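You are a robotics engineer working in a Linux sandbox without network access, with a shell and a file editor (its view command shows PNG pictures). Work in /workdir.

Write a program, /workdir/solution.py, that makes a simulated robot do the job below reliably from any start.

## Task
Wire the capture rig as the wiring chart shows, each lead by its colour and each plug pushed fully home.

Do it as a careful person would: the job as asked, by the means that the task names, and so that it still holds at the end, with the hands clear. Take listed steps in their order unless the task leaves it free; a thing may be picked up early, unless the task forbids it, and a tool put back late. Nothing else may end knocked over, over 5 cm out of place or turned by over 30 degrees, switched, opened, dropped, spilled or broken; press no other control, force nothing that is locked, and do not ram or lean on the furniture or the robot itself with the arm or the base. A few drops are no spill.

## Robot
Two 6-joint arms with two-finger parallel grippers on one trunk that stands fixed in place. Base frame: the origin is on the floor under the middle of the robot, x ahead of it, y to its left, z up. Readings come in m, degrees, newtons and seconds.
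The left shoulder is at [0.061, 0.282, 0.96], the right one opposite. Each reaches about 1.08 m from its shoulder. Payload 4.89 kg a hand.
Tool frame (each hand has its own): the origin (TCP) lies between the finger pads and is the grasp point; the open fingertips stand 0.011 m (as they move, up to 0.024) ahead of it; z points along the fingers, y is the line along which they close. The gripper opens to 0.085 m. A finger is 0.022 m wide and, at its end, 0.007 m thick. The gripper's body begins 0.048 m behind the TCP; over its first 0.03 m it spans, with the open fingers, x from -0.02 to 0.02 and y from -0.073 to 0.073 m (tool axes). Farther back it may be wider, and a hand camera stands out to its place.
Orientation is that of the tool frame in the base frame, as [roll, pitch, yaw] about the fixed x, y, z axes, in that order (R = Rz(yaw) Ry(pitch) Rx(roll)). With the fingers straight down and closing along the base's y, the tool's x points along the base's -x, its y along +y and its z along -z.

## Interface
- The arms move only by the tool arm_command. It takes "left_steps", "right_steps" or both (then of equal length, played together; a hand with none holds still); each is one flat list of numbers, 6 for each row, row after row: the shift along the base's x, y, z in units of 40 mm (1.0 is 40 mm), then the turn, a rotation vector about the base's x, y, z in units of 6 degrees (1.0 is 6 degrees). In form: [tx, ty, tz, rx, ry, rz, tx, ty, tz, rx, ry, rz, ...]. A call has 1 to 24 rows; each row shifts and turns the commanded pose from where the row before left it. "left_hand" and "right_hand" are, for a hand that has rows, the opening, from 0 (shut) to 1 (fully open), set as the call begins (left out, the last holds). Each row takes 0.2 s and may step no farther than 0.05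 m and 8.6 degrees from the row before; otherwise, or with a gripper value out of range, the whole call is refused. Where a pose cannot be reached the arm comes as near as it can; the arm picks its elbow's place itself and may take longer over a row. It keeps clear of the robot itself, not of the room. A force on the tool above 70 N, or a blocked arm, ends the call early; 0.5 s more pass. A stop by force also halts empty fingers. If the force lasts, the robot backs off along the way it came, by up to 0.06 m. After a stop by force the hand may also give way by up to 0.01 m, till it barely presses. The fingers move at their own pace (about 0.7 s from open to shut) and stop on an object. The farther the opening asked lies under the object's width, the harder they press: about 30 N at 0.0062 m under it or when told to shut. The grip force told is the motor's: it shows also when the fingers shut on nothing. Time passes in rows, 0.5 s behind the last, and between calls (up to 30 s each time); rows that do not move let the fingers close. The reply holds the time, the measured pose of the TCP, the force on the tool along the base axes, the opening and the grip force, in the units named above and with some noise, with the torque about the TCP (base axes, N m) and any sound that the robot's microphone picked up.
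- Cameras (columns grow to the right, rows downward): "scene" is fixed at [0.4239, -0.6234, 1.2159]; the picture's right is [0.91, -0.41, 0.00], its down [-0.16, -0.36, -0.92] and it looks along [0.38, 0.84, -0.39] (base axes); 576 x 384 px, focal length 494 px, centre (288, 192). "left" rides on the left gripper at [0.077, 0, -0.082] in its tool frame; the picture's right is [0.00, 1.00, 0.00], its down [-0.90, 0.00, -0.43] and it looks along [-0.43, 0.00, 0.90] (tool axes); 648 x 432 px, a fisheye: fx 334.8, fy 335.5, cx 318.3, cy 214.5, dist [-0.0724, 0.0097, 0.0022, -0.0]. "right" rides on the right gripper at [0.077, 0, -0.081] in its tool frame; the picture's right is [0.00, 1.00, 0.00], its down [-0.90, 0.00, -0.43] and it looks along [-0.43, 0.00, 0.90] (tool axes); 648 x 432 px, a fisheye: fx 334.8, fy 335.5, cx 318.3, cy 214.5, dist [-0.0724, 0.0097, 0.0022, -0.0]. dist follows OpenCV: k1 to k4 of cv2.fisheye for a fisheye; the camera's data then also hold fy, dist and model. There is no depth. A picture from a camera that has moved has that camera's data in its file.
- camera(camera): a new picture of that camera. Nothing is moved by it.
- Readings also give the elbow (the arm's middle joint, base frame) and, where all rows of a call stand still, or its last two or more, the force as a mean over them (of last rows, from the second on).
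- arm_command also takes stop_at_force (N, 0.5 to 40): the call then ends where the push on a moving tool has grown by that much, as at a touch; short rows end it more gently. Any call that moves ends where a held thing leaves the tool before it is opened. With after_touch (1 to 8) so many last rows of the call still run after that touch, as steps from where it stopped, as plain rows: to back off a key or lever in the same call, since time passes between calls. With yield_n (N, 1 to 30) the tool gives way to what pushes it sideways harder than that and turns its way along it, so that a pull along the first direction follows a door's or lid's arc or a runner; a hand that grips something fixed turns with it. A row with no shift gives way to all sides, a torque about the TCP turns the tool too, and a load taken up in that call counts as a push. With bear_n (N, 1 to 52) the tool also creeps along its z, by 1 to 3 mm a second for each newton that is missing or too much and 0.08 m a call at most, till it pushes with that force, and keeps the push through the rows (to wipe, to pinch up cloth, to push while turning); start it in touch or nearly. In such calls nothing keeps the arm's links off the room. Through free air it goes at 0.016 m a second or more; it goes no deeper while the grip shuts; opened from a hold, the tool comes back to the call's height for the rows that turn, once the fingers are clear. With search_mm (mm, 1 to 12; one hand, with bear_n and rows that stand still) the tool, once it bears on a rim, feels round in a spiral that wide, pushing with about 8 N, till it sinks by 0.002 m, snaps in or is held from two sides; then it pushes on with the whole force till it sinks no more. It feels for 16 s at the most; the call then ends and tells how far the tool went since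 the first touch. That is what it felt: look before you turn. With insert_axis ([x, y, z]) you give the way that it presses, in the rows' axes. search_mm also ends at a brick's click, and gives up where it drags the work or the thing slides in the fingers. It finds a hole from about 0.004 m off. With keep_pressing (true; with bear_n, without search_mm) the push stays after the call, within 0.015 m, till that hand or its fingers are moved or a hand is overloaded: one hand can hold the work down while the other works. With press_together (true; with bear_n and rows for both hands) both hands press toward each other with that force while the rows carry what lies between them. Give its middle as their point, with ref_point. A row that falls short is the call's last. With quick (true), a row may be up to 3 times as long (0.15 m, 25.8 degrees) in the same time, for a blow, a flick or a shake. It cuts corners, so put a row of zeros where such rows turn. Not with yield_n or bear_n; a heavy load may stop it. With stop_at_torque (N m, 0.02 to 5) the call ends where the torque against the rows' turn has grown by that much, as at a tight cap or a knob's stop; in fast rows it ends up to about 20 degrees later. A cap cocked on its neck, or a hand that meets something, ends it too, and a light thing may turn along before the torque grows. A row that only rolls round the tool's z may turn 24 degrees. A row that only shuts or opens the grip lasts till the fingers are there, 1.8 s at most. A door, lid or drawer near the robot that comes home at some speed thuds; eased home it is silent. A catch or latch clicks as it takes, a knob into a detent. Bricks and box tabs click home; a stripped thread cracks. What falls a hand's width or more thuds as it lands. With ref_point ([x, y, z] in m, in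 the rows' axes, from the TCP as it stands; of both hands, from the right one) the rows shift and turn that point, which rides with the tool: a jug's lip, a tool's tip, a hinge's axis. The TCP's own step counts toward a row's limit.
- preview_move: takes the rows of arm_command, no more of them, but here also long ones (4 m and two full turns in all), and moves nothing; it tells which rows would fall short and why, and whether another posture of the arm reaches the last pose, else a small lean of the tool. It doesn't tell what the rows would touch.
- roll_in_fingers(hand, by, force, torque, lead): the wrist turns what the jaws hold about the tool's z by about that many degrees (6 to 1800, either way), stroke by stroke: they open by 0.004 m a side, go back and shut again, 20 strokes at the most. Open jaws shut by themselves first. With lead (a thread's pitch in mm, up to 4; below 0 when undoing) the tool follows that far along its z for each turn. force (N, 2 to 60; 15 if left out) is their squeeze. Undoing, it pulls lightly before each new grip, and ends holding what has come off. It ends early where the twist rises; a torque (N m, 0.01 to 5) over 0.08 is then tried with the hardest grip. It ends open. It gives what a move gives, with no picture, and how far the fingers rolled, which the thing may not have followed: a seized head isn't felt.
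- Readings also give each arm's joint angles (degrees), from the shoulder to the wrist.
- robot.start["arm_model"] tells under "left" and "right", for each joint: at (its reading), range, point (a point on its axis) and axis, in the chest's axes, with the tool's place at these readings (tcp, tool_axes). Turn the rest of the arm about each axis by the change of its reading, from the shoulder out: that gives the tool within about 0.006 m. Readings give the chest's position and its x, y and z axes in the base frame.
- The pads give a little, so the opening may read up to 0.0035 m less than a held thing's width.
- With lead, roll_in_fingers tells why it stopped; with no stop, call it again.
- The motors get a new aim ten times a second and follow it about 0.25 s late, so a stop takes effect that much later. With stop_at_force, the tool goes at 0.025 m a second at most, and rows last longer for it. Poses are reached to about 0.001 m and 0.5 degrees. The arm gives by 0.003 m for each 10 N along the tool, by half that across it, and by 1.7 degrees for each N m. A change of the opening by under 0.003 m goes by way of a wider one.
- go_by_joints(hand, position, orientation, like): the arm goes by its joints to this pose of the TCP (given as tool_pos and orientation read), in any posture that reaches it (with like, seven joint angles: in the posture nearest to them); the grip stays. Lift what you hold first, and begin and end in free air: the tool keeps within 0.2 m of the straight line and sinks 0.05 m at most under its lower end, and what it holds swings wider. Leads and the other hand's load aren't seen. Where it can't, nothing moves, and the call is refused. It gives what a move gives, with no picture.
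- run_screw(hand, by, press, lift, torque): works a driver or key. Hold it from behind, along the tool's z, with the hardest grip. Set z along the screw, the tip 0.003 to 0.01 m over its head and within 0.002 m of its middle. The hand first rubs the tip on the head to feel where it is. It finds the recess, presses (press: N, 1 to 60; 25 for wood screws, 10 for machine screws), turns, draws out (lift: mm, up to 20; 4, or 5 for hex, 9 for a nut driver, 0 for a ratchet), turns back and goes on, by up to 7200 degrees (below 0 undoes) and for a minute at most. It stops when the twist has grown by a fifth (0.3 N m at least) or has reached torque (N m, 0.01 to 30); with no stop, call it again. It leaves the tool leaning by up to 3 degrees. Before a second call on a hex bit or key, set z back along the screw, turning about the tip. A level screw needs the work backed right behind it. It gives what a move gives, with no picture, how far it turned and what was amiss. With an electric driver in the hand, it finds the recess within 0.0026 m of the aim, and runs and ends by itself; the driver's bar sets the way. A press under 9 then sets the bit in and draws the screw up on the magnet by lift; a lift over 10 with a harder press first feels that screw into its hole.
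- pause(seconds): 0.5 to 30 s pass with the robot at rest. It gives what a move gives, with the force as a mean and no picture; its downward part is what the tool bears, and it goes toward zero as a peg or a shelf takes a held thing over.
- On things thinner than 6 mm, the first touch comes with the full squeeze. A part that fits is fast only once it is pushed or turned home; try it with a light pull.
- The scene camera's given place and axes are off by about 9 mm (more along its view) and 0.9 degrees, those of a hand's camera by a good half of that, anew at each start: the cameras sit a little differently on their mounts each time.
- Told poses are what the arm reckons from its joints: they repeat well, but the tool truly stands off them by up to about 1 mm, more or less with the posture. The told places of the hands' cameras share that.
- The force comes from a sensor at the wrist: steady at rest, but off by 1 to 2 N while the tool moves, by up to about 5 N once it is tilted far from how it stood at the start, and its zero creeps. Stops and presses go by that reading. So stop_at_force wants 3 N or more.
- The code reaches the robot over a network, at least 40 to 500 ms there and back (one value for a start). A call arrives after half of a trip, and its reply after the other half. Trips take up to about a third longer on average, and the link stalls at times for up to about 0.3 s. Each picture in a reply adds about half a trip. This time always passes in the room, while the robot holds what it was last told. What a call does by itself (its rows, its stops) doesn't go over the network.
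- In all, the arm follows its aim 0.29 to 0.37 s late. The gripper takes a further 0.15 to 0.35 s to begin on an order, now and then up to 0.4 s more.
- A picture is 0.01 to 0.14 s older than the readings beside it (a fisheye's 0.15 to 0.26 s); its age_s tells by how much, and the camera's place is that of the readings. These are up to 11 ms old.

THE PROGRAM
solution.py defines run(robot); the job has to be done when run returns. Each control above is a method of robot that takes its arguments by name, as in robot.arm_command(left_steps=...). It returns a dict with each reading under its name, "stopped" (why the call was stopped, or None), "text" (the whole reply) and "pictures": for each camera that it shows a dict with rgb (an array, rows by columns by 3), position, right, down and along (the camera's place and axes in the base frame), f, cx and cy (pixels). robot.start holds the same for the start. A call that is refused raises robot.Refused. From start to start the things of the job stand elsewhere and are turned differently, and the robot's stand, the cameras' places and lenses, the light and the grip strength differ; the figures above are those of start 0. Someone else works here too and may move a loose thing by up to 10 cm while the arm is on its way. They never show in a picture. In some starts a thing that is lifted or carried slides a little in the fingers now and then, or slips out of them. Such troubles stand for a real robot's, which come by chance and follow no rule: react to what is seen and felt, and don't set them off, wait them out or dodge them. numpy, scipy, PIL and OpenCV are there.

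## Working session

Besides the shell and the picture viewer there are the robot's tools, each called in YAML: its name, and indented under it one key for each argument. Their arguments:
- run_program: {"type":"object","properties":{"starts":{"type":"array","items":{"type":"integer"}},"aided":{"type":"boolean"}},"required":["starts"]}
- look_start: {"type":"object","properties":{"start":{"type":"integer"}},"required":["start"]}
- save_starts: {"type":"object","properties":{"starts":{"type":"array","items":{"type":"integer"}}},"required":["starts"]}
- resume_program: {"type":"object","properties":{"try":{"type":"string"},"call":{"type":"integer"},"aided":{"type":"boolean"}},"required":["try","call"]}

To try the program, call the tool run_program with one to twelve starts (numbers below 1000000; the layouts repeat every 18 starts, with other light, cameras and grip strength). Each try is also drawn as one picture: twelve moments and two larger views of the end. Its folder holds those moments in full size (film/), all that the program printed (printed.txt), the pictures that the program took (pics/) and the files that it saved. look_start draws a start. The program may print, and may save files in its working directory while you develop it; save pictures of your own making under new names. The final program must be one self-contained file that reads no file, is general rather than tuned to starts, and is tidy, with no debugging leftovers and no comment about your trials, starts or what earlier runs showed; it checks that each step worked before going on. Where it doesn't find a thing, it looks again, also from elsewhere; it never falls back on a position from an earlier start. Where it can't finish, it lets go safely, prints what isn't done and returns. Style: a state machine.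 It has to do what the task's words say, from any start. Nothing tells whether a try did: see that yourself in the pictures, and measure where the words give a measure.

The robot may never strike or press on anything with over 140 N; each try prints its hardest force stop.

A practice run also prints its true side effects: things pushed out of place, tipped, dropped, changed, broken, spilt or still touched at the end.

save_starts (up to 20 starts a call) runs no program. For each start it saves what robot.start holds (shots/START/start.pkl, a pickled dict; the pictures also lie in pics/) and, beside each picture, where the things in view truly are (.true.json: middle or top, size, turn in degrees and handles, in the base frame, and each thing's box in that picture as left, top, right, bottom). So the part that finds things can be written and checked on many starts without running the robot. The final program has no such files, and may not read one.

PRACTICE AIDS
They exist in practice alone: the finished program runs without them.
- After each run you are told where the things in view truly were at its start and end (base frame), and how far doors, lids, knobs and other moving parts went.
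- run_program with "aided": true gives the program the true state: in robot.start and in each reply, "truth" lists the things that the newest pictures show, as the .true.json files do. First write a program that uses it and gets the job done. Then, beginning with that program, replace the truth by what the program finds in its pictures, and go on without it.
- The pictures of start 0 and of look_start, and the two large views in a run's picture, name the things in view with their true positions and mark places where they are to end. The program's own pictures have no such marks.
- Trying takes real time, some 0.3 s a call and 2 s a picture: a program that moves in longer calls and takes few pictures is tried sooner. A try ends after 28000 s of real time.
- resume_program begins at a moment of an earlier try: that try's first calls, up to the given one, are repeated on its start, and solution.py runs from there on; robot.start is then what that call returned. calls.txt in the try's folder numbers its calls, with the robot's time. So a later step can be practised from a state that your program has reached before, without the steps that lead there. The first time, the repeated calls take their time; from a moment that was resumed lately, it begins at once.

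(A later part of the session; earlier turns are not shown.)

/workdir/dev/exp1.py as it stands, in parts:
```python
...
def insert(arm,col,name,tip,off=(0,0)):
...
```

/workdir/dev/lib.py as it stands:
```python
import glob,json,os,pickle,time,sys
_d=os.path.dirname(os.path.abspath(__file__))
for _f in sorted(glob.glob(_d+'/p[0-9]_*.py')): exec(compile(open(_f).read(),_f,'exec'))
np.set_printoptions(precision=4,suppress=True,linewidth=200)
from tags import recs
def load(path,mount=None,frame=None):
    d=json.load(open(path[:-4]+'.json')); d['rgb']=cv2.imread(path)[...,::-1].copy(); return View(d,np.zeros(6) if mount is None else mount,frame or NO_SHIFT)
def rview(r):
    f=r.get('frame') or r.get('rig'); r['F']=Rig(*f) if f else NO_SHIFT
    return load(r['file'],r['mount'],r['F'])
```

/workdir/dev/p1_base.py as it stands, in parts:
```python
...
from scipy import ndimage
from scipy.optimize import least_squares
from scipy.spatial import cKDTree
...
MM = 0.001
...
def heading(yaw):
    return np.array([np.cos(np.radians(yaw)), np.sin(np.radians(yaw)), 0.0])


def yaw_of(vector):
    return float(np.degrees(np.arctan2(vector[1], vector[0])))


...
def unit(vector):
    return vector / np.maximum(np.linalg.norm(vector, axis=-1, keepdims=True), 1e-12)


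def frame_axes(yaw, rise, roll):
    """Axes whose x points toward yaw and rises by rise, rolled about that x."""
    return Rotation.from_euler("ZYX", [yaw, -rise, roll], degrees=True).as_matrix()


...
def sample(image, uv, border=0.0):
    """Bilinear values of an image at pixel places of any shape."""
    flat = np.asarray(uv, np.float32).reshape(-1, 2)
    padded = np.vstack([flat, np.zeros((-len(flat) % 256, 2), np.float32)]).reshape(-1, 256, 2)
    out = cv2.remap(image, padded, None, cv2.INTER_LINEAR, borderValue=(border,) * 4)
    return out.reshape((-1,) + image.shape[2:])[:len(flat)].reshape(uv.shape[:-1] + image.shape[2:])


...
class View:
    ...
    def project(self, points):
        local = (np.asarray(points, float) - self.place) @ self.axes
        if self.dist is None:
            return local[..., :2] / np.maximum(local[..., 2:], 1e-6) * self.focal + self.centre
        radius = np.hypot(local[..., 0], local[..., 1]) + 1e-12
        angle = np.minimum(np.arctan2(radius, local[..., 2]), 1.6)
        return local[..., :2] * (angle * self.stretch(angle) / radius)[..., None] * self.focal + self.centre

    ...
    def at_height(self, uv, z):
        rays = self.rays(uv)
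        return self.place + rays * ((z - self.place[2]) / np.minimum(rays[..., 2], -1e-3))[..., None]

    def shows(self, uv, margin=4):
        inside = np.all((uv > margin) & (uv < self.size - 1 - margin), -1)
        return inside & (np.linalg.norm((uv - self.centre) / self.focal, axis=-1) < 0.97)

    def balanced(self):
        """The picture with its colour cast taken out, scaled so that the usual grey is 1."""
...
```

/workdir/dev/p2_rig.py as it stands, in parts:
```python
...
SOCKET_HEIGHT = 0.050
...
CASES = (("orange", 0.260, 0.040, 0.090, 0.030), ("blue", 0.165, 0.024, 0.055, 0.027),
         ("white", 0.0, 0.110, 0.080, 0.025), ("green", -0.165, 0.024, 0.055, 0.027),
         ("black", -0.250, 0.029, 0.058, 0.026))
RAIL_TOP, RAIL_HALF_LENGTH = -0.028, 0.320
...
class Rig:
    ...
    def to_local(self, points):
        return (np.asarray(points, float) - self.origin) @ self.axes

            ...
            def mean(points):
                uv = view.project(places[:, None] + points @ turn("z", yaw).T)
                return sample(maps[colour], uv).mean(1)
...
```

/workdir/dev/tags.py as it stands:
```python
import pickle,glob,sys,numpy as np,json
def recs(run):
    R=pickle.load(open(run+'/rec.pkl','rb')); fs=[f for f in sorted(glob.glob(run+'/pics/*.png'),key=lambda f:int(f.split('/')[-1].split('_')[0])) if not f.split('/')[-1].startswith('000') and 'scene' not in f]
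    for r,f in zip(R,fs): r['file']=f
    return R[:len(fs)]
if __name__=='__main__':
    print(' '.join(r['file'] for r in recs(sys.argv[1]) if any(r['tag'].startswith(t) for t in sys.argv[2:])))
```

View /workdir/v/a.png

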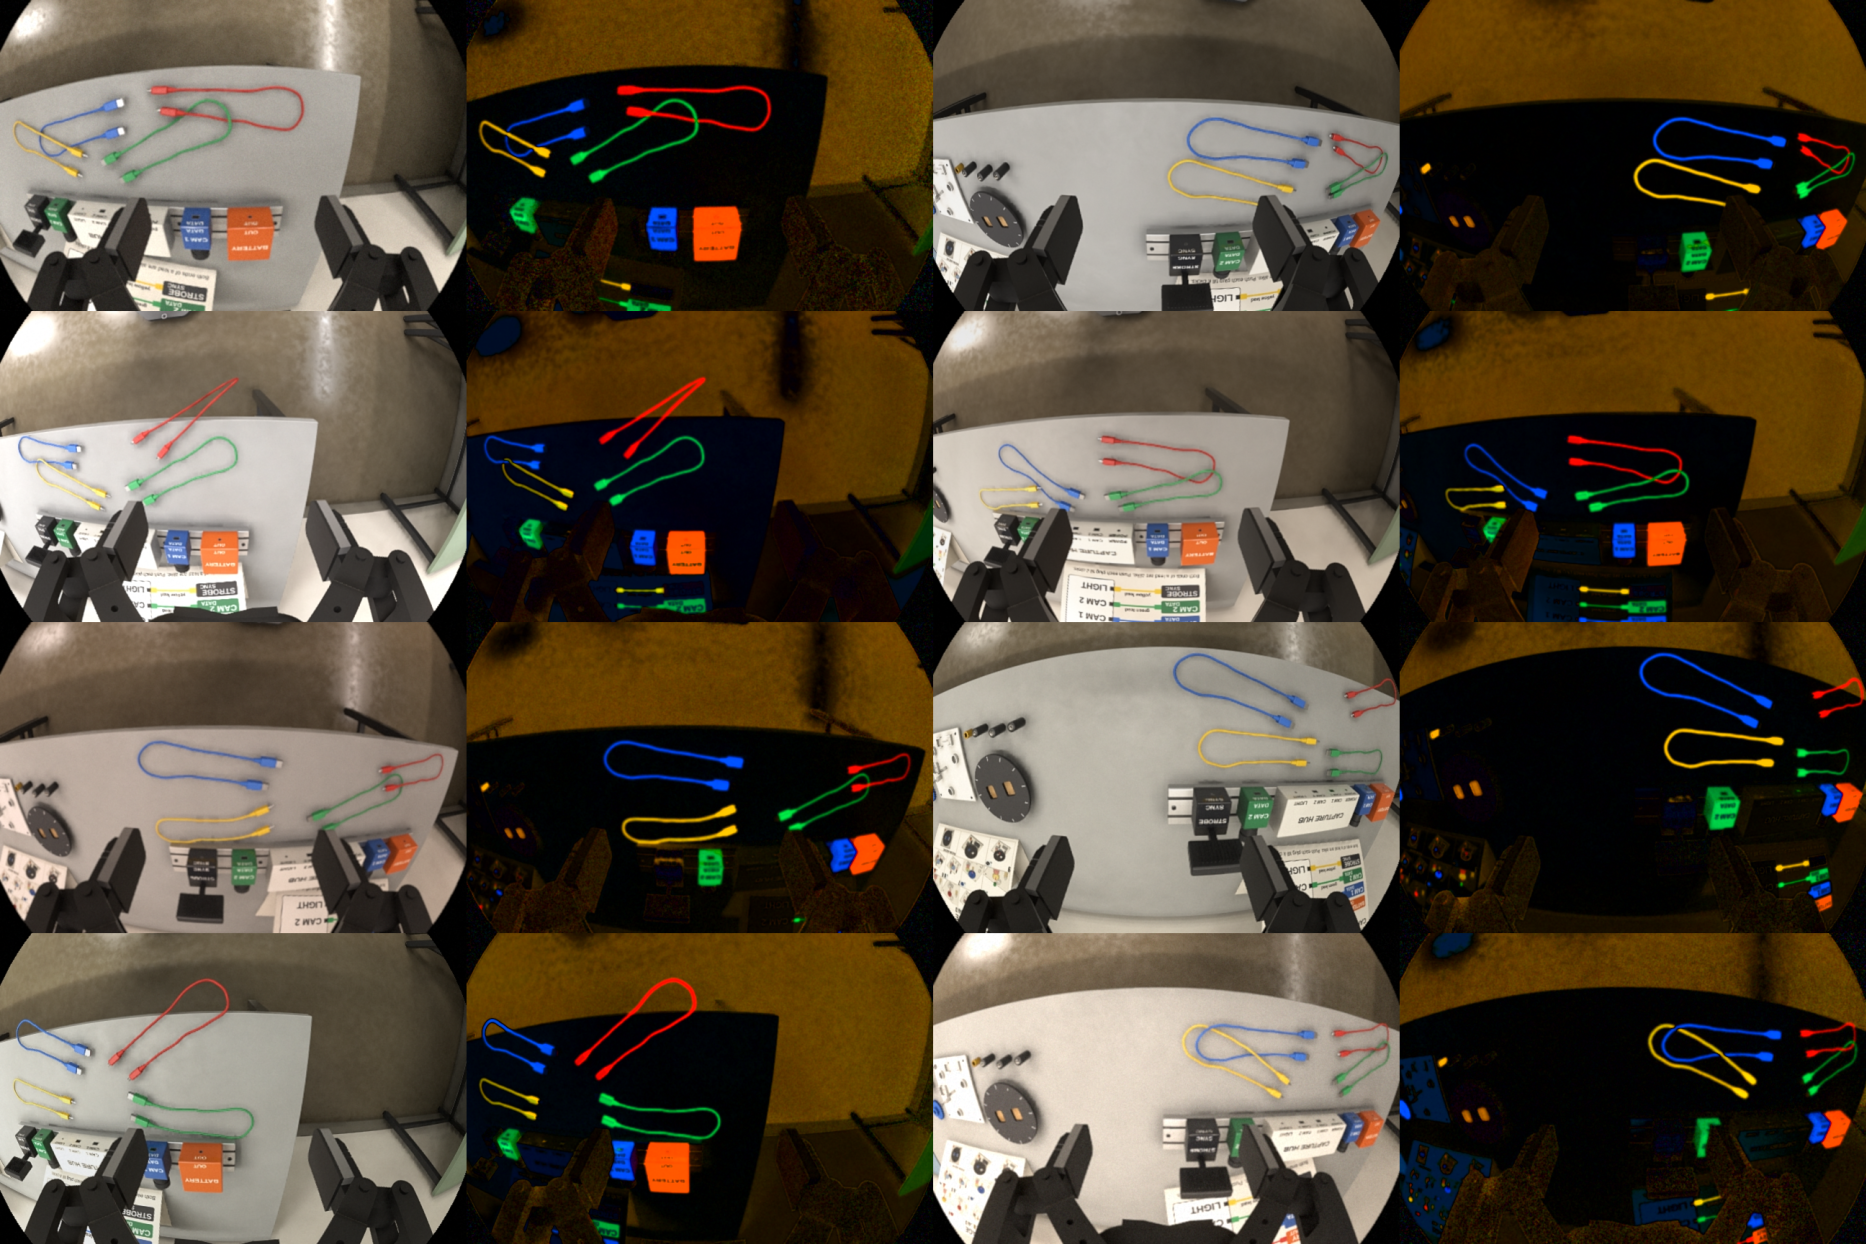

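```bash
cd /workdir; cat > dev/p3_leads.py <<'E'


# ---------------------------------------------------------------------------------------------
# Leads. From here on, places are given in the rig's frame.
# ---------------------------------------------------------------------------------------------

# The wiring chart: each lead's sockets, the outer one first.
CHART = {"green": ("CAM 2 DATA", "hub CAM 2"), "blue": ("CAM 1 DATA", "hub CAM 1"),
         "yellow": ("STROBE SYNC", "hub LIGHT"), "red": ("BATTERY OUT", "hub POWER")}
HUES = {"red": (-25, 11), "yellow": (41, 75), "green": (95, 170), "blue": (195, 255)}
CHROMA = {"red": (1, -0.5, -0.5), "yellow": (0.5, 0.5, -1), "green": (-1, 1, 0), "blue": (-1, 0, 1)}
TABLE, TABLE_FRONT, TABLE_LEFT, BENCH_RIGHT = -SOCKET_HEIGHT, -0.247, 0.455, -0.585
CABLE_RADIUS, CABLE_LENGTH = 2.25 * MM, 0.46


def lead_masks(view):
    """For each lead, the pixels of its colour."""
    if "masks" not in view.cache:
        hue, saturation, value = np.moveaxis(cv2.cvtColor(view.balanced(), cv2.COLOR_RGB2HSV), -1, 0)
        chroma = saturation * value
        strength = chroma / (value + 0.15)
        view.cache["masks"] = {}
        for colour, (low, high) in HUES.items():
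            vivid = strength + chroma > 0.68 if colour == "yellow" else (strength > 0.21) & (chroma > 0.11)
            view.cache["masks"][colour] = vivid & ((hue - low) % 360 < high - low)
    return view.cache["masks"]


def case_mask(view, colour):
    """The pixels of the case that has a lead's colour."""
    mask = np.zeros(view.rgb.shape[:2], np.uint8)
    for case, middle, half, depth, top in CASES:
        if case == colour:
            corners = np.mgrid[-0.002:depth + 0.002:2j, middle - half - 0.002:middle + half + 0.002:2j,
                               RAIL_TOP - 0.003:top + 0.002:2j].reshape(3, -1).T
            cv2.fillConvexPoly(mask, cv2.convexHull(np.round(view.project(corners)).astype(np.int32)), 1)
    return mask > 0


def hidden_mask(view, colour):
    """Where a lead may be hidden: behind the fingers or other leads, or against its own case."""
    hidden = case_mask(view, colour) | (view.balanced().max(2) < 0.3)
    for other, mask in lead_masks(view).items():
        if other != colour:
            hidden |= mask
    return cv2.dilate(hidden.astype(np.uint8), np.ones((5, 5), np.uint8)) > 0


def centre_line(view, colour):
    """Pixels along the middle of a lead, the half width there, and a map of the distance from them."""
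    mask = (lead_masks(view)[colour] & ~case_mask(view, colour)).astype(np.uint8)
    fine = cv2.resize(cv2.GaussianBlur(mask * np.uint8(255), (0, 0), 0.7), None, fx=2, fy=2) > 110
    depth = cv2.distanceTransform(fine.astype(np.uint8), cv2.DIST_L2, cv2.DIST_MASK_PRECISE)
    smooth = cv2.GaussianBlur(depth, (0, 0), 1.2)
    ridge = (depth > 1.5) & (smooth >= cv2.dilate(smooth, np.ones((3, 3), np.uint8)) - 0.4)
    ridge &= cv2.Laplacian(smooth, cv2.CV_32F) < -0.25
    rows, columns = np.nonzero(ridge)
    _, keep = np.unique(rows // 5 * 1000 + columns // 5, return_inverse=True)
    count = np.bincount(keep)
    uv = np.c_[np.bincount(keep, columns), np.bincount(keep, rows)] / np.maximum(count, 1)[:, None]
    distance = cv2.distanceTransform((~ridge).astype(np.uint8), cv2.DIST_L2, cv2.DIST_MASK_PRECISE)
    uv = uv[count > 2]
    if not len(uv):
        return uv, np.zeros(0), np.full(mask.shape, 99, np.float32)
    distance = cv2.resize(distance, mask.shape[::-1], interpolation=cv2.INTER_AREA) / 2
    return (uv - 0.5) / 2, sample(depth, uv) / 2, distance


def on_table(points, margin=0.0):
    return (points[..., 0] > TABLE_FRONT + margin) & (points[..., 1] < TABLE_LEFT - margin)


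def lead_points(views, colour):
    """Points along a lead, found where three views agree, and its thickness (radius) at each."""
    lines = [centre_line(view, colour) for view in views]
    costs = [np.where(hidden_mask(view, colour), np.minimum(line[2], 1.8), np.minimum(line[2], 5.0)).astype(np.float32)
             for view, line in zip(views, lines)]
    heights = TABLE + CABLE_RADIUS + np.arange(-60, 86) * 1.5 * MM
    found = [np.zeros((0, 4))]
    for view, (uv, half_width, _) in zip(views, lines):
        if not len(uv):
            continue
        points = view.at_height(uv[:, None], heights)
        each = np.array([sample(cost, other.project(points), 1.8) for other, cost in zip(views, costs)
                         if other is not view])
        misfit = each.sum(0) + 0.5 * np.minimum(np.abs(heights - TABLE - CABLE_RADIUS) / 0.012, 1 + abs(heights))
        misfit[(each.min(0) > 1.0) | (on_table(points, 0.008) & (heights < TABLE - 0.001))] = 99
        misfit[(points[..., 0] < -0.45) | ((points[..., 0] > 0.004) & (heights < RAIL_TOP))] = 99
        best = points[np.arange(len(uv)), misfit.argmin(1)]
        radius = half_width / view.focal[0] * np.linalg.norm(best - view.place, axis=1)
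        found.append(np.c_[best, radius][misfit.min(1) < 3.1])
    found = np.vstack(found)
    found = found[(found[:, 0] < 0.09) & (found[:, 1] > BENCH_RIGHT) & (found[:, 1] < TABLE_LEFT + 0.15)]
    if len(found):
        tree = cKDTree(found[:, :3])
        found = found[tree.query_ball_point(found[:, :3], 0.006, return_length=True) >= 6]
    return found[:, :3], found[:, 3]


def trace(points, start, direction):
    """Follows a lead's points from start, as straight as it can. Returns places about 8 mm apart."""
    path, left = [np.asarray(start, float)], np.asarray(points)
    length = 0.0
    while len(left) and length < CABLE_LENGTH + 0.03:
        left = left[np.linalg.norm(left - path[-1], axis=1) > 0.005]
        distance = np.linalg.norm(left - path[-1], axis=1)
        bend = np.arccos(np.clip(unit(left - path[-1]) @ direction, -1, 1))
        cost = np.abs(distance - 0.008) / 0.012 + (bend / 0.7) ** 2
        if not len(left) or cost.min() > 5:
            break
        step = left[np.linalg.norm(left - left[cost.argmin()], axis=1) < 0.0035].mean(0) - path[-1]
        left = left[np.linalg.norm(left - path[-1] - step / 2, axis=1) > 0.004]
        direction = unit(0.5 * direction + unit(step))
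        path += [path[-1] + step * (k + 1) / count for count in [int(np.linalg.norm(step) / 0.012) + 1]
                 for k in range(count)]
        length += np.linalg.norm(step)
    return np.array(path)
E
cat > dev/t6.py <<'E'
import sys; sys.path.insert(0,'dev')
from lib import *
COL={'red':(0,0,220),'blue':(220,80,0),'green':(0,150,0),'yellow':(0,170,210)}
def canvas(): 
    im=np.full((420,900,3),255,np.uint8); cv2.line(im,P([0,.32]),P([0,-.32]),(0,0,0)); cv2.line(im,P([TABLE_FRONT,.455]),P([TABLE_FRONT,-.6]),(150,150,150)); cv2.line(im,Q([0,.5,TABLE]),Q([0,-.6,TABLE]),(150,150,150)); return im
P=lambda p:(int(400-p[1]*820),int(25-p[0]*820)); Q=lambda p:(int(400-p[1]*820),int(350-p[2]*820))
def scans(run):
    R=[r for r in recs(run) if r['tag'].startswith(('scan','end'))]
    return [R[i:i+3] for i in range(0,len(R)-2,3)]
if __name__=='__main__':
    ims=[]
    for k in map(int,sys.argv[2:]):
        rs=scans(sys.argv[1])[k]; vs=[rview(r) for r in rs]; im=canvas(); t=time.time()
        for c in CHART:
            p,rad=lead_points(vs,c)
            for q,r in zip(p,rad): cv2.circle(im,P(q),2 if r>0.0048 else 0,COL[c],-1); cv2.circle(im,Q(q),0,COL[c],-1)
        print(k,time.time()-t); ims.append(np.hstack([im]+[cv2.resize(v.rgb[...,::-1],(420*3//2,420)) for v in vs[:1]]))
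    cv2.imwrite('v/a.png',np.vstack(ims))
E
rm v/a.png; python3 dev/t6.py runs/007_start2 0 2 8 13
```

```text
0 0.5248112678527832
2 0.478499174118042
8 0.4724445343017578
13 0.5099015235900879
```

View /workdir/v/a.png

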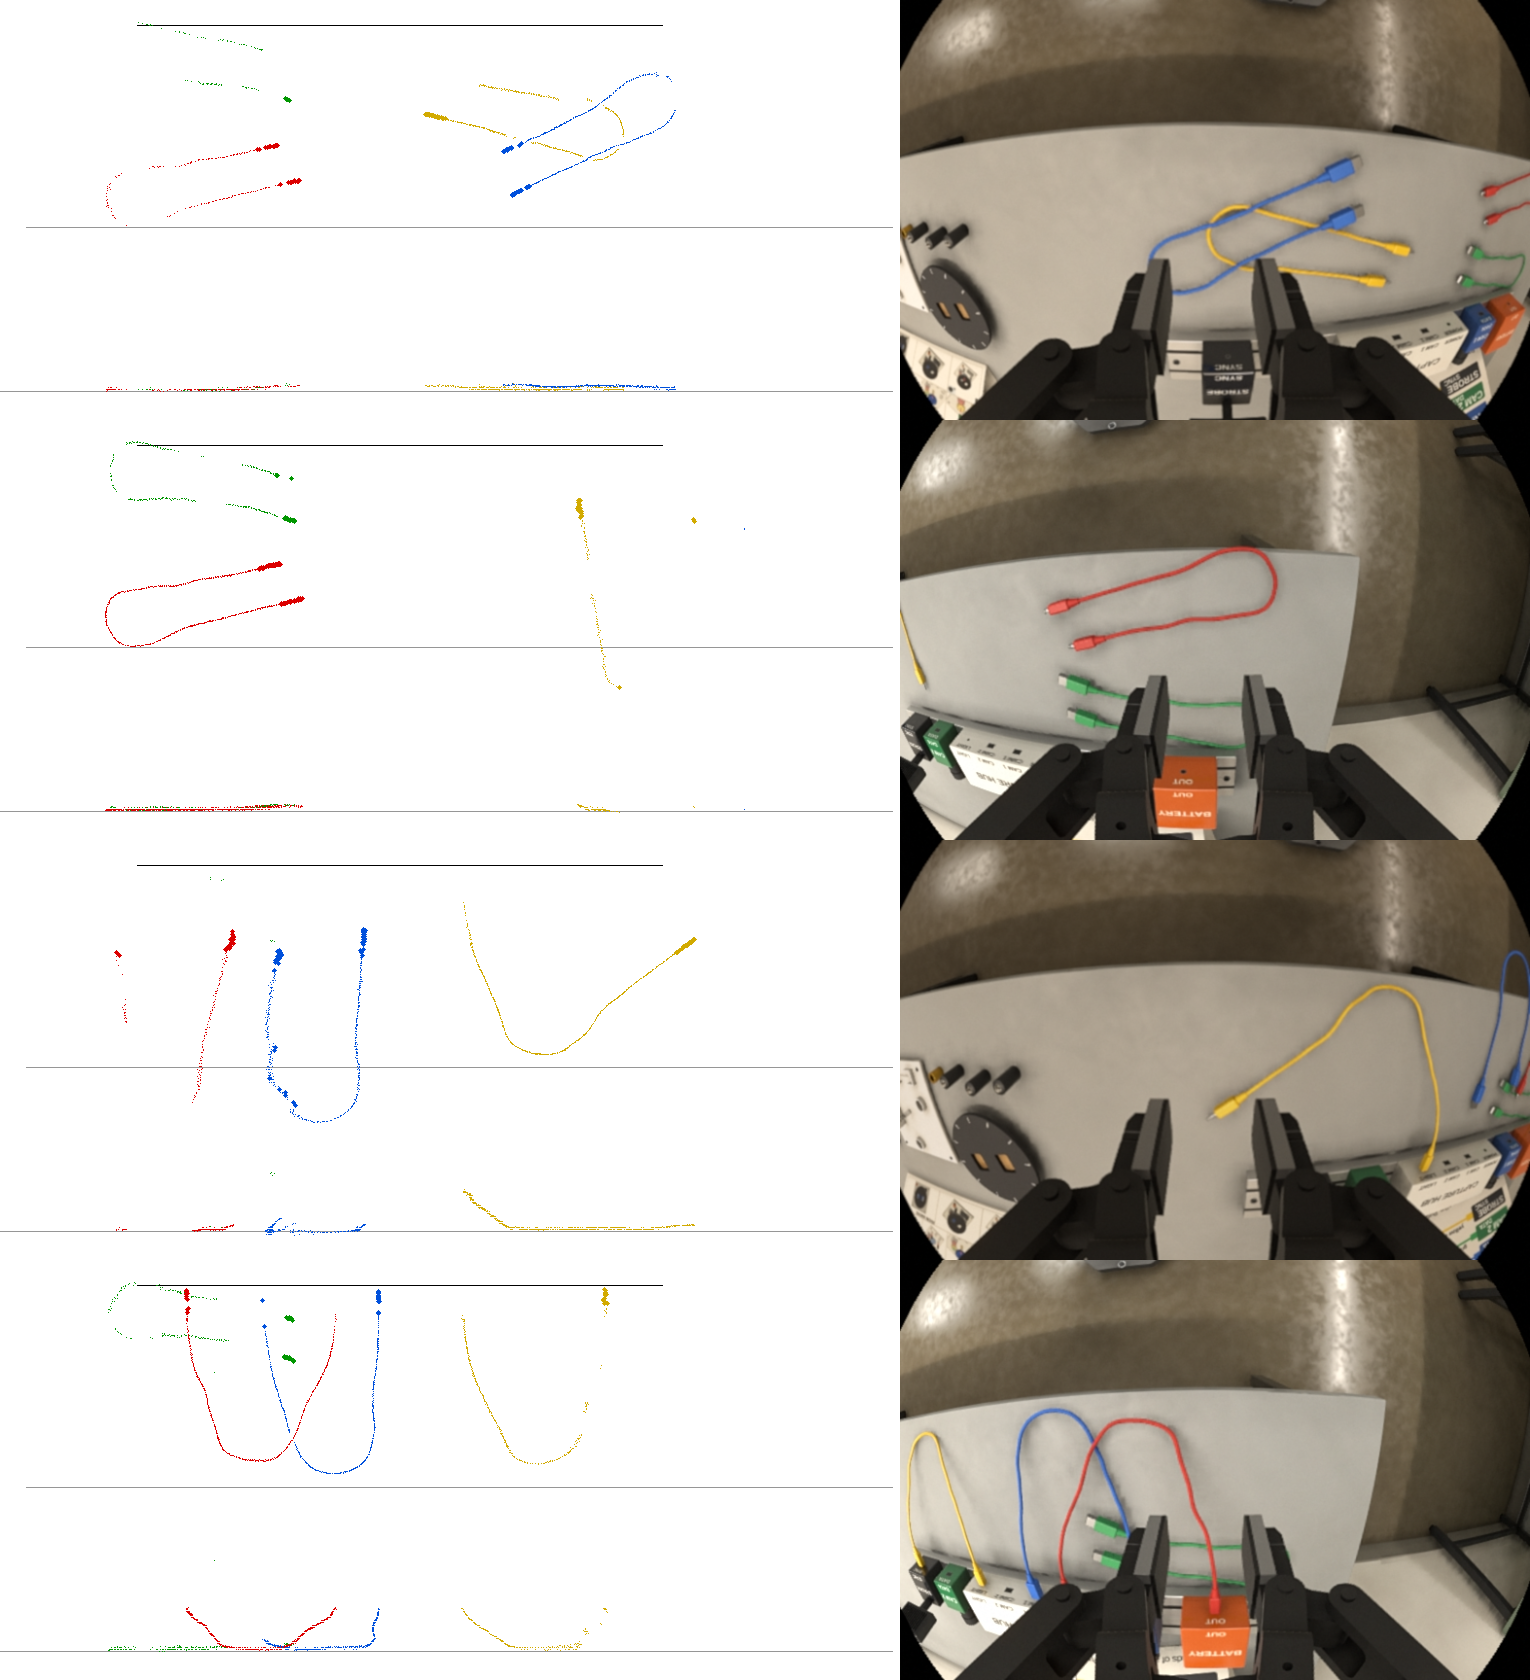

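```bash
cd /workdir; cat > dev/p4_plugs.py <<'E'


# ---------------------------------------------------------------------------------------------
# Plugs. A plug's pose is [x, y, z, yaw, rise, roll] of the middle of its body's front.
# ---------------------------------------------------------------------------------------------

@dataclass(frozen=True)
class Shape:
    """A plug: a rounded box with a cone behind it and a metal tip before it."""
    width: float
    height: float
    rounding: float
    tip: float
    length: float = 0.028
    cone: float = 0.012
    cone_wide: float = 0.0052
    cone_narrow: float = 0.0031

    @property
    def rear(self):
        return self.length + self.cone

    def distance(self, points):
        """Signed distance from the coloured surface, for points in the plug's own axes."""
        x = points[..., 0]
        over = np.abs(points + [self.length / 2, 0, 0]) - np.array([self.length, self.width, self.height]) / 2
        over = over + self.rounding
        box = np.linalg.norm(np.maximum(over, 0), axis=-1) + np.minimum(over.max(-1), 0) - self.rounding
        radius = np.hypot(points[..., 1], points[..., 2])
        side = radius - np.interp(-x, [self.length, self.rear], [self.cone_wide, self.cone_narrow])
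        cone = np.maximum(side, np.maximum(x + self.length, -self.rear - x))
        return np.minimum(np.minimum(box, cone), np.maximum(radius - CABLE_RADIUS, x + self.length))


DATA_PLUG = Shape(0.015, 0.014, 0.0012, 0.013)
SHAPES = {"green": DATA_PLUG, "blue": DATA_PLUG,
          "yellow": Shape(0.012, 0.012, 0.002, 0.014), "red": Shape(0.012, 0.012, 0.002, 0.010)}


def along_plug(pose, x):
    return pose[:3] + np.multiply.outer(x, frame_axes(*pose[3:])[:, 0])


def outline(view, colour, middle):
    """Rays along a lead's edge near middle, where it stands against something plain."""
    mask = lead_masks(view)[colour]
    if ("chroma", colour) not in view.cache:
        soft = cv2.GaussianBlur(mask.astype(np.float32), (0, 0), 1.3)
        view.cache["chroma", colour] = (view.balanced() @ np.float32(CHROMA[colour]), np.dstack(np.gradient(soft)[::-1]))
    chroma, slope = view.cache["chroma", colour]
    uv = np.argwhere(mask & ~ndimage.binary_erosion(mask))[:, ::-1].astype(float)
    uv = uv[view.shows(uv, 6) & (np.linalg.norm(np.cross(view.rays(uv), middle - view.place), axis=-1) < 0.034)]
    if not len(uv):
        return np.zeros((0, 3))
    outward, offsets = -unit(sample(slope, uv)), np.arange(-3.5, 3.6, 0.25)
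    line = uv[:, None] + outward[:, None] * offsets[:, None]
    profile, beyond = sample(chroma, line), sample(view.balanced(), line[:, -1])
    inside, outside = profile[:, :14].max(1), profile[:, -4:].mean(1)
    share = np.clip((profile - outside[:, None]) / np.maximum(inside - outside, 1e-3)[:, None], 0, 1)
    share[np.arange(len(offsets)) < profile[:, :14].argmax(1)[:, None]] = 1
    edge = offsets[0] + 0.25 * (share.sum(1) - 0.5)
    plain = (beyond.max(1) > 0.36) & (np.ptp(beyond, axis=1) < 0.33 * beyond.max(1)) & (outside < 0.4 * inside)
    return view.rays(uv + outward * edge[:, None])[plain]


def outline_misfit(shape, pose, place, rays):
    """By how much rays miss a plug's surface, and where along the plug they pass it."""
    axes = frame_axes(*pose[3:])
    origin, rays = (place - pose[:3]) @ axes, rays @ axes
    nearest = rays @ ([-shape.rear / 2, 0, 0] - origin)
    for span in (0.028, 0.004, 0.0006):
        lengths = nearest[:, None] + np.linspace(-span, span, 15)
        distance = shape.distance(origin + rays[:, None] * lengths[..., None])
        nearest = lengths[np.arange(len(rays)), distance.argmin(1)]
    return distance.min(1), origin[0] + rays[:, 0] * nearest


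def fit_plug(views, colour, guess, leeway, to_pose=lambda x: x):
    """The values near guess that fit a plug's outline best, and the share of its edge that they fit."""
    shape, x = SHAPES[colour], np.array(guess, float)
    edges = [(view, outline(view, colour, along_plug(to_pose(x), -shape.rear / 2))) for view in views]
    for gate in (0.004, 0.002):
        used = []
        for view, rays in edges:
            miss, where = outline_misfit(shape, to_pose(x), view.place, rays)
            near = (np.abs(miss) < gate) & (where > -shape.rear - 0.004)
            pixel = np.linalg.norm(to_pose(x)[:3] - view.place) / view.focal[0]
            used.append((view.place, rays[near][::near.sum() // 90 + 1], pixel))

        def misfits(step):
            pose = to_pose(guess + step * leeway)
            return np.concatenate([outline_misfit(shape, pose, place, rays)[0] / pixel / 0.6
                                   for place, rays, pixel in used] + [step])

        fit = least_squares(misfits, (x - guess) / leeway + 0.01, loss="soft_l1", max_nfev=12, xtol=1e-3,
                            jac=lambda step: approx_fprime(step, misfits, 0.01))
        x = guess + fit.x * leeway
    errors = np.abs(fit.fun[:-len(x)])
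    return x, float((errors < 1.5).sum() / max(len(errors), 30 * len(views)))


def plug_probes(shape):
    """Places in and around a plug (its own axes) with the weight that its colour counts there."""
    half = shape.width / 2
    body = [[x, y, 0] for x in (-0.003, -0.010, -0.018, -0.025) for y in (-0.6 * half, 0, 0.6 * half)]
    tail = [[-x, 0, 0] for x in (0.032, 0.037, 0.042, 0.047)]
    around = [[0.008, y, 0] for y in (-0.5 * half, 0, 0.5 * half)]
    around += [[x, side * y, 0] for side in (-1, 1) for x, y in ((-0.006, half + 0.005), (-0.022, half + 0.005),
                                                                 (-0.038, 0.008), (-0.044, 0.007))]
    return np.array(body + tail + around), np.r_[[1 / 20] * 12, [1 / 10] * 4, [-1 / 8] * 3, [-1 / 16] * 8]


def find_plugs(views, colour, points, radii):
    """Poses of the lead's plugs that the views show, the clearest first."""
    probes, weights = plug_probes(SHAPES[colour])
    seen = [cv2.GaussianBlur(np.where(case_mask(view, colour), 0.5, lead_masks(view)[colour]).astype(np.float32),
                             (0, 0), 0.8) for view in views]
    turns = [(yaw, rise, 0.0) for yaw in range(-180, 180, 10) for rise in (-22, 0, 22)]
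    offsets = np.array([(probes + [0.014, 0, 0]) @ frame_axes(*angles).T for angles in turns])
    middles = points[radii > 0.0045]
    middles = middles[np.unique(np.round(middles / 0.003), axis=0, return_index=True)[1]][:150]
    if not len(middles):
        return []
    scores = np.sort([sample(image, view.project(middles[:, None, None] + offsets)) @ weights
                      for view, image in zip(views, seen)], axis=0)
    scores = scores[-2:].mean(0) * 0.8 + scores[0] * 0.2
    plugs = []
    while len(plugs) < 2 and scores.max() > 0.55:
        row, column = np.unravel_index(scores.argmax(), scores.shape)
        guess = np.r_[middles[row] + 0.014 * frame_axes(*turns[column])[:, 0], turns[column]]
        pose, share = fit_plug(views, colour, guess, np.array([0.003, 0.003, 0.003, 8, 10, 4]))
        scores[np.linalg.norm(middles - middles[row], axis=1) < 0.006] = 0
        if share > 0.5:
            plugs.append(pose)
            scores[SHAPES[colour].distance((middles - pose[:3]) @ frame_axes(*pose[3:])) < 0.003] = 0
    return plugs
E
sed -i 's/from scipy.optimize import least_squares/from scipy.optimize import approx_fprime, least_squares/' dev/p1_base.py
cat > dev/t7.py <<'E'
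import sys; sys.path.insert(0,'dev')
from lib import *
import dataclasses
CEN={'red':0.015,'blue':0.0135,'green':0.0135,'yellow':0.013}
def tplugs(r,col,v):
    out=[]
    for t in r['truth']:
        if t['name']==col+' plug':
            c=r['F'].to_local(t['centre']); a=heading(t['yaw']+90-r['F'].yaw); m=lead_masks(v)[col].astype(np.float32); k=np.array([0.018,0.021,0.024])[:,None]
            if sample(m,v.project(c+a*k)).mean()>sample(m,v.project(c-a*k)).mean(): a=-a
            out.append((np.r_[c+a*CEN[col],yaw_of(a),0,0],t['tilt']))
    return out
if __name__=='__main__':
  G={'red':[],'yellow':[],'data':[]}
  for run in ('007_start2','008_start3','005_start0','005_start3','005_start9'):
    R=recs('runs/'+run)
    for i,r in enumerate(R):
        if r['tag'].startswith('above'):
            col=r['tag'].split()[1]; vs=[rview(q) for q in R[i:i+3]]; tool=R[i+2].get('pose'); tool=tool[:3] if tool is not None else R[i+2]['F'].to_local(R[i+2]['tool'][0])
            ps=tplugs(r,col,vs[0]); g,tilt=min(ps,key=lambda p:np.linalg.norm(p[0][:3]-tool))
            p2=min(tplugs(R[i+2],col,vs[0]),key=lambda p:np.linalg.norm(p[0][:3]-tool))[0]
            if np.linalg.norm(p2[:3]-g[:3])>0.0015: continue
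            t=time.time(); x,sh=fit_plug(vs,col,g,np.array([0.003,0.003,0.003,8,10,4])); print(run,col,np.round((x-g)[:3]*1e3,1),np.round((x-g)[3:],1),tilt,round(sh,2),round(time.time()-t,2))
            if sh>0.6: G[col if col in G else 'data'].append((col,vs,x))
  for k,items in G.items():
    sh=SHAPES[items[0][0]]; names=['width','height','rounding','length','cone','cone_wide','cone_narrow']
    for it in range(4):
        used=[]
        for col,vs,x in items:
            for v in vs:
                rays=outline(v,col,along_plug(x,-0.02)); m,w=outline_misfit(sh,x,v.place,rays); used.append((x,v.place,rays[(abs(m)<0.0015)&(w>-0.044)][::2]))
        n=len(items); 
        def f(p):
            s=dataclasses.replace(sh,**{a:b*1e-3 for a,b in zip(names,p)}); return np.concatenate([outline_misfit(s,x+np.r_[frame_axes(*x[3:])[:,0]*p[-1]*1e-3,0,0,0],pl,r)[0]*1e3/0.2 for x,pl,r in used])
        p0=np.array([getattr(sh,a)*1e3 for a in names]+[0]); fit=least_squares(f,p0,loss='soft_l1',jac=lambda p:approx_fprime(p,f,0.03),max_nfev=10)
        sh=dataclasses.replace(sh,**{a:b*1e-3 for a,b in zip(names,fit.x)}); print(k,n,fit.x.round(2),np.median(abs(fit.fun))*0.2)
        for c in SHAPES:
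            if (c if c in G else 'data')==k: SHAPES[c]=sh
        items=[(col,vs,fit_plug(vs,col,x,np.array([0.003,0.003,0.003,8,10,4]))[0]) for col,vs,x in items]
E
python3 dev/t7.py
```

```text
007_start2 green [-0.6 -0.3 -1.3] [-0.1  3.3  0.2] 90 0.91 0.22
007_start2 green [-0.5 -0.2 -1.2] [0.1 3.5 1. ] 90 0.89 0.25
007_start2 yellow [-1.3  1.2 -0.7] [ 0.8 -1.2  5.9] 90 0.98 0.27
007_start2 yellow [ 0.3  0.9 -0.9] [ 0.4 -5.1  3.3] 90 0.94 0.22
007_start2 blue [-0.4 -0.6  2.8] [-0.1  4.2 -0.5] 100 0.95 0.27
007_start2 blue [ 0.8 -1.1  1.1] [0.5 1.5 1.5] 90 0.76 0.24
007_start2 red [-0.1 -1.1  1. ] [ 0.2 -3.2  2.9] 92 0.81 0.21
007_start2 red [0.8 0.3 0.7] [ 0.8 -2.9  7.4] 90 0.97 0.24
008_start3 green [1.3 1.  0.6] [-0.2 -2.8  1.9] 90 0.92 0.4
008_start3 green [ 0.1  0.1 -0.7] [-0.1 -3.9  0.7] 87 0.94 0.26
008_start3 yellow [-1.4 -0.2  0.5] [-0.1 -2.9  0.6] 90 0.95 0.28
008_start3 yellow [0.4 0.  0.4] [-0.8 -1.9  3.3] 90 0.95 0.25
008_start3 blue [-0.2 -0.2  1.1] [-1.  -2.1  0.1] 90 0.9 0.28
008_start3 blue [ 0.2 -1.   0.8] [-0.5  0.9  1. ] 90 0.96 0.32
008_start3 red [-0.6 -0.3  1.1] [ 0.9 -1.6  2.7] 90 0.94 0.3
008_start3 red [-0.1 -0.3  0.7] [-0.  -0.3  3.9] 90 0.98 0.37
005_start0 yellow [-1.1 -0.2 -0.8] [-0.1 -3.1 -2.5] 90 0.95 0.43
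005_start0 yellow [-0.6  0.4 -1.8] [ 0.2 -4.1 -1.7] 88 0.97 0.32
005_start0 green [-0.2  0.7 -0.9] [ 0.3 -1.6  0.3] 90 0.91 0.35
005_start0 green [-0.6  1.1 -0.9] [ 0.4 -3.2  2.7] 90 0.95 0.29
005_start0 blue [-0.5 -0.6  0.3] [-0.  -2.1  0.4] 90 0.98 0.39
005_start0 blue [-0.4 -0.5  0.1] [ 0.2 -1.3  0.4] 90 0.95 0.25
005_start0 red [0.2 0.2 0.1] [ 1.1 -6.6  6.1] 88 0.92 0.3
005_start0 red [ 0.  -0.3  0.4] [ 0.6 -3.   5.6] 90 0.97 0.3
005_start3 yellow [-1.  -2.   0.1] [-0.3 -3.   2.1] 90 0.97 0.29
005_start3 yellow [-3.4 -0.5 -0.3] [10.4 -4.2 -2.9] 90 0.94 0.29
005_start3 green [ 1.9 -0.1 -0.3] [ 0.2 -5.4  1.8] 90 0.92 0.31
005_start3 green [ 1.9 -0.1 -0. ] [ 0.2 -4.5  1.2] 90 0.93 0.46
005_start3 blue [-0.3 -1.  -0.3] [-0.5 -3.  -0.1] 90 0.93 0.34
005_start3 blue [-0.1 -0.6  1. ] [ 0.8 -0.6 20.2] 90 0.82 0.47
005_start3 red [-0.3 -1.3 -0.2] [ 0.3 -2.5  1.9] 90 0.97 0.41
005_start3 red [-0.7 -0.9  0.1] [ 0.  -2.   3.1] 90 0.96 0.28
005_start9 yellow [-0.   0.6 -1.3] [-0.1 -1.8  0.7] 90 0.85 0.29
005_start9 yellow [-0.2  0.5 -1.5] [-0.5 -4.2 -0.9] 90 0.92 0.37
005_start9 green [-1.   0.2 -2. ] [-1.1 -2.3 -2.1] 90 0.88 0.37
005_start9 green [-1.1  0.3 -2.3] [-0.9 -1.5 -0.6] 90 0.91 0.31
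005_start9 blue [-0.7  0.3  0.1] [ 0.2 -0.8  0.1] 90 0.95 0.23
005_start9 blue [-0.6 -0.4  0.2] [ 0.4 -0.8  0.7] 90 0.97 0.28
005_start9 red [-0.7  0.7  0.6] [-0.1 -2.9  2.3] 90 0.96 0.34
005_start9 red [-0.2 -0.2  0.8] [ 0.7 -0.8  6. ] 90 0.97 0.35
red 10 [12.17 13.47  3.24 27.81 12.25  5.12  3.13  0.05] 0.12258411071066916
red 10 [12.2  13.68  3.41 27.8  12.36  5.09  3.1   0.01] 0.11678126975685384
red 10 [12.34 13.9   3.52 27.66 12.33  5.12  3.18 -0.05] 0.12412265352028949
red 10 [12.34 13.9   3.52 27.59 12.54  5.16  3.11 -0.01] 0.11967339808623219
yellow 10 [12.16 13.81  3.36 27.63 12.21  4.95  3.2  -0.1 ] 0.12886908928299742
yellow 10 [12.16 13.84  3.45 27.63 12.26  4.98  3.18  0.02] 0.11529967094761032
yellow 10 [12.18 13.91  3.49 27.53 12.27  4.99  3.17 -0.05] 0.10920112266837217
yellow 10 [12.16 13.86  3.45 27.54 12.22  4.99  3.14 -0.02] 0.11009695514598775
data 20 [14.9  15.46  2.26 27.15 12.66  5.17  3.09 -0.15] 0.11247377399352516
data 20 [14.87 15.48  2.43 27.25 12.55  5.04  3.06  0.03] 0.10348641337992107
data 20 [14.85 15.32  2.45 27.27 12.51  5.02  3.04  0.04] 0.10838690136958598
data 20 [14.84 15.09  2.44 27.34 12.44  5.01  3.04  0.05] 0.10310741796428023
```

```bash
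cd /workdir; cat > dev/draw.py <<'E'
from lib import *
def overlay(v,col,pose,half=55,z=5,shape=None):
    sh=shape or SHAPES[col]; c=v.project(along_plug(pose,-0.02)); x0,y0=(c-half).astype(int)
    M=np.float32([[z,0,-x0*z],[0,z,-y0*z]]); im=cv2.warpAffine(v.rgb[...,::-1].copy(),M,(2*half*z,2*half*z),flags=cv2.INTER_CUBIC)
    g=np.mgrid[0:2*half*z:2,0:2*half*z:2].transpose(1,2,0)[...,::-1]/z+[x0,y0]
    m,w=outline_misfit(sh,pose,v.place,v.rays(g.reshape(-1,2))); m=((m<0)&(w>-0.046)).reshape(g.shape[:2]); e=m&~ndimage.binary_erosion(m)
    for r,q in np.argwhere(e): im[2*r,2*q]=(255,0,255)
    rays=outline(v,col,along_plug(pose,-0.02))
    for p in v.project(v.place+rays): cv2.circle(im,tuple(np.round((p-[x0,y0])*z).astype(int)),1,(255,255,255),-1)
    return im
def sheet(ims,cols,out='v/a.png'):
    while len(ims)%cols: ims.append(ims[0]*0)
    cv2.imwrite(out,np.vstack([np.hstack(ims[i:i+cols]) for i in range(0,len(ims),cols)]))
E
cat > dev/t8.py <<'E'
import sys; sys.path.insert(0,'dev')
from lib import *
from draw import *
from t7 import tplugs
R=recs('runs/008_start3'); ims=[]
for i,r in enumerate(R):
    if r['tag'] in('above yellow','above green') and not any(q['tag']==r['tag'] for q in R[:i]) :
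        col=r['tag'].split()[1]; vs=[rview(q) for q in R[i:i+3]]; tool=R[i+2]['pose'][:3]
        g,tilt=min(tplugs(r,col,vs[0]),key=lambda p:np.linalg.norm(p[0][:3]-tool))
        x,sh=fit_plug(vs,col,g,np.array([0.003,0.003,0.003,8,.2,.2])); print(x)
        ims+=[overlay(v,col,x,55,6) for v in vs]
sheet(ims,3)
E
python3 dev/t8.py
```

```text
[ -0.0563   0.0431  -0.0431 -80.1125  -0.0849   0.0047]
[-0.0738 -0.1923 -0.0436 14.6279 -0.1736  0.1609]
```

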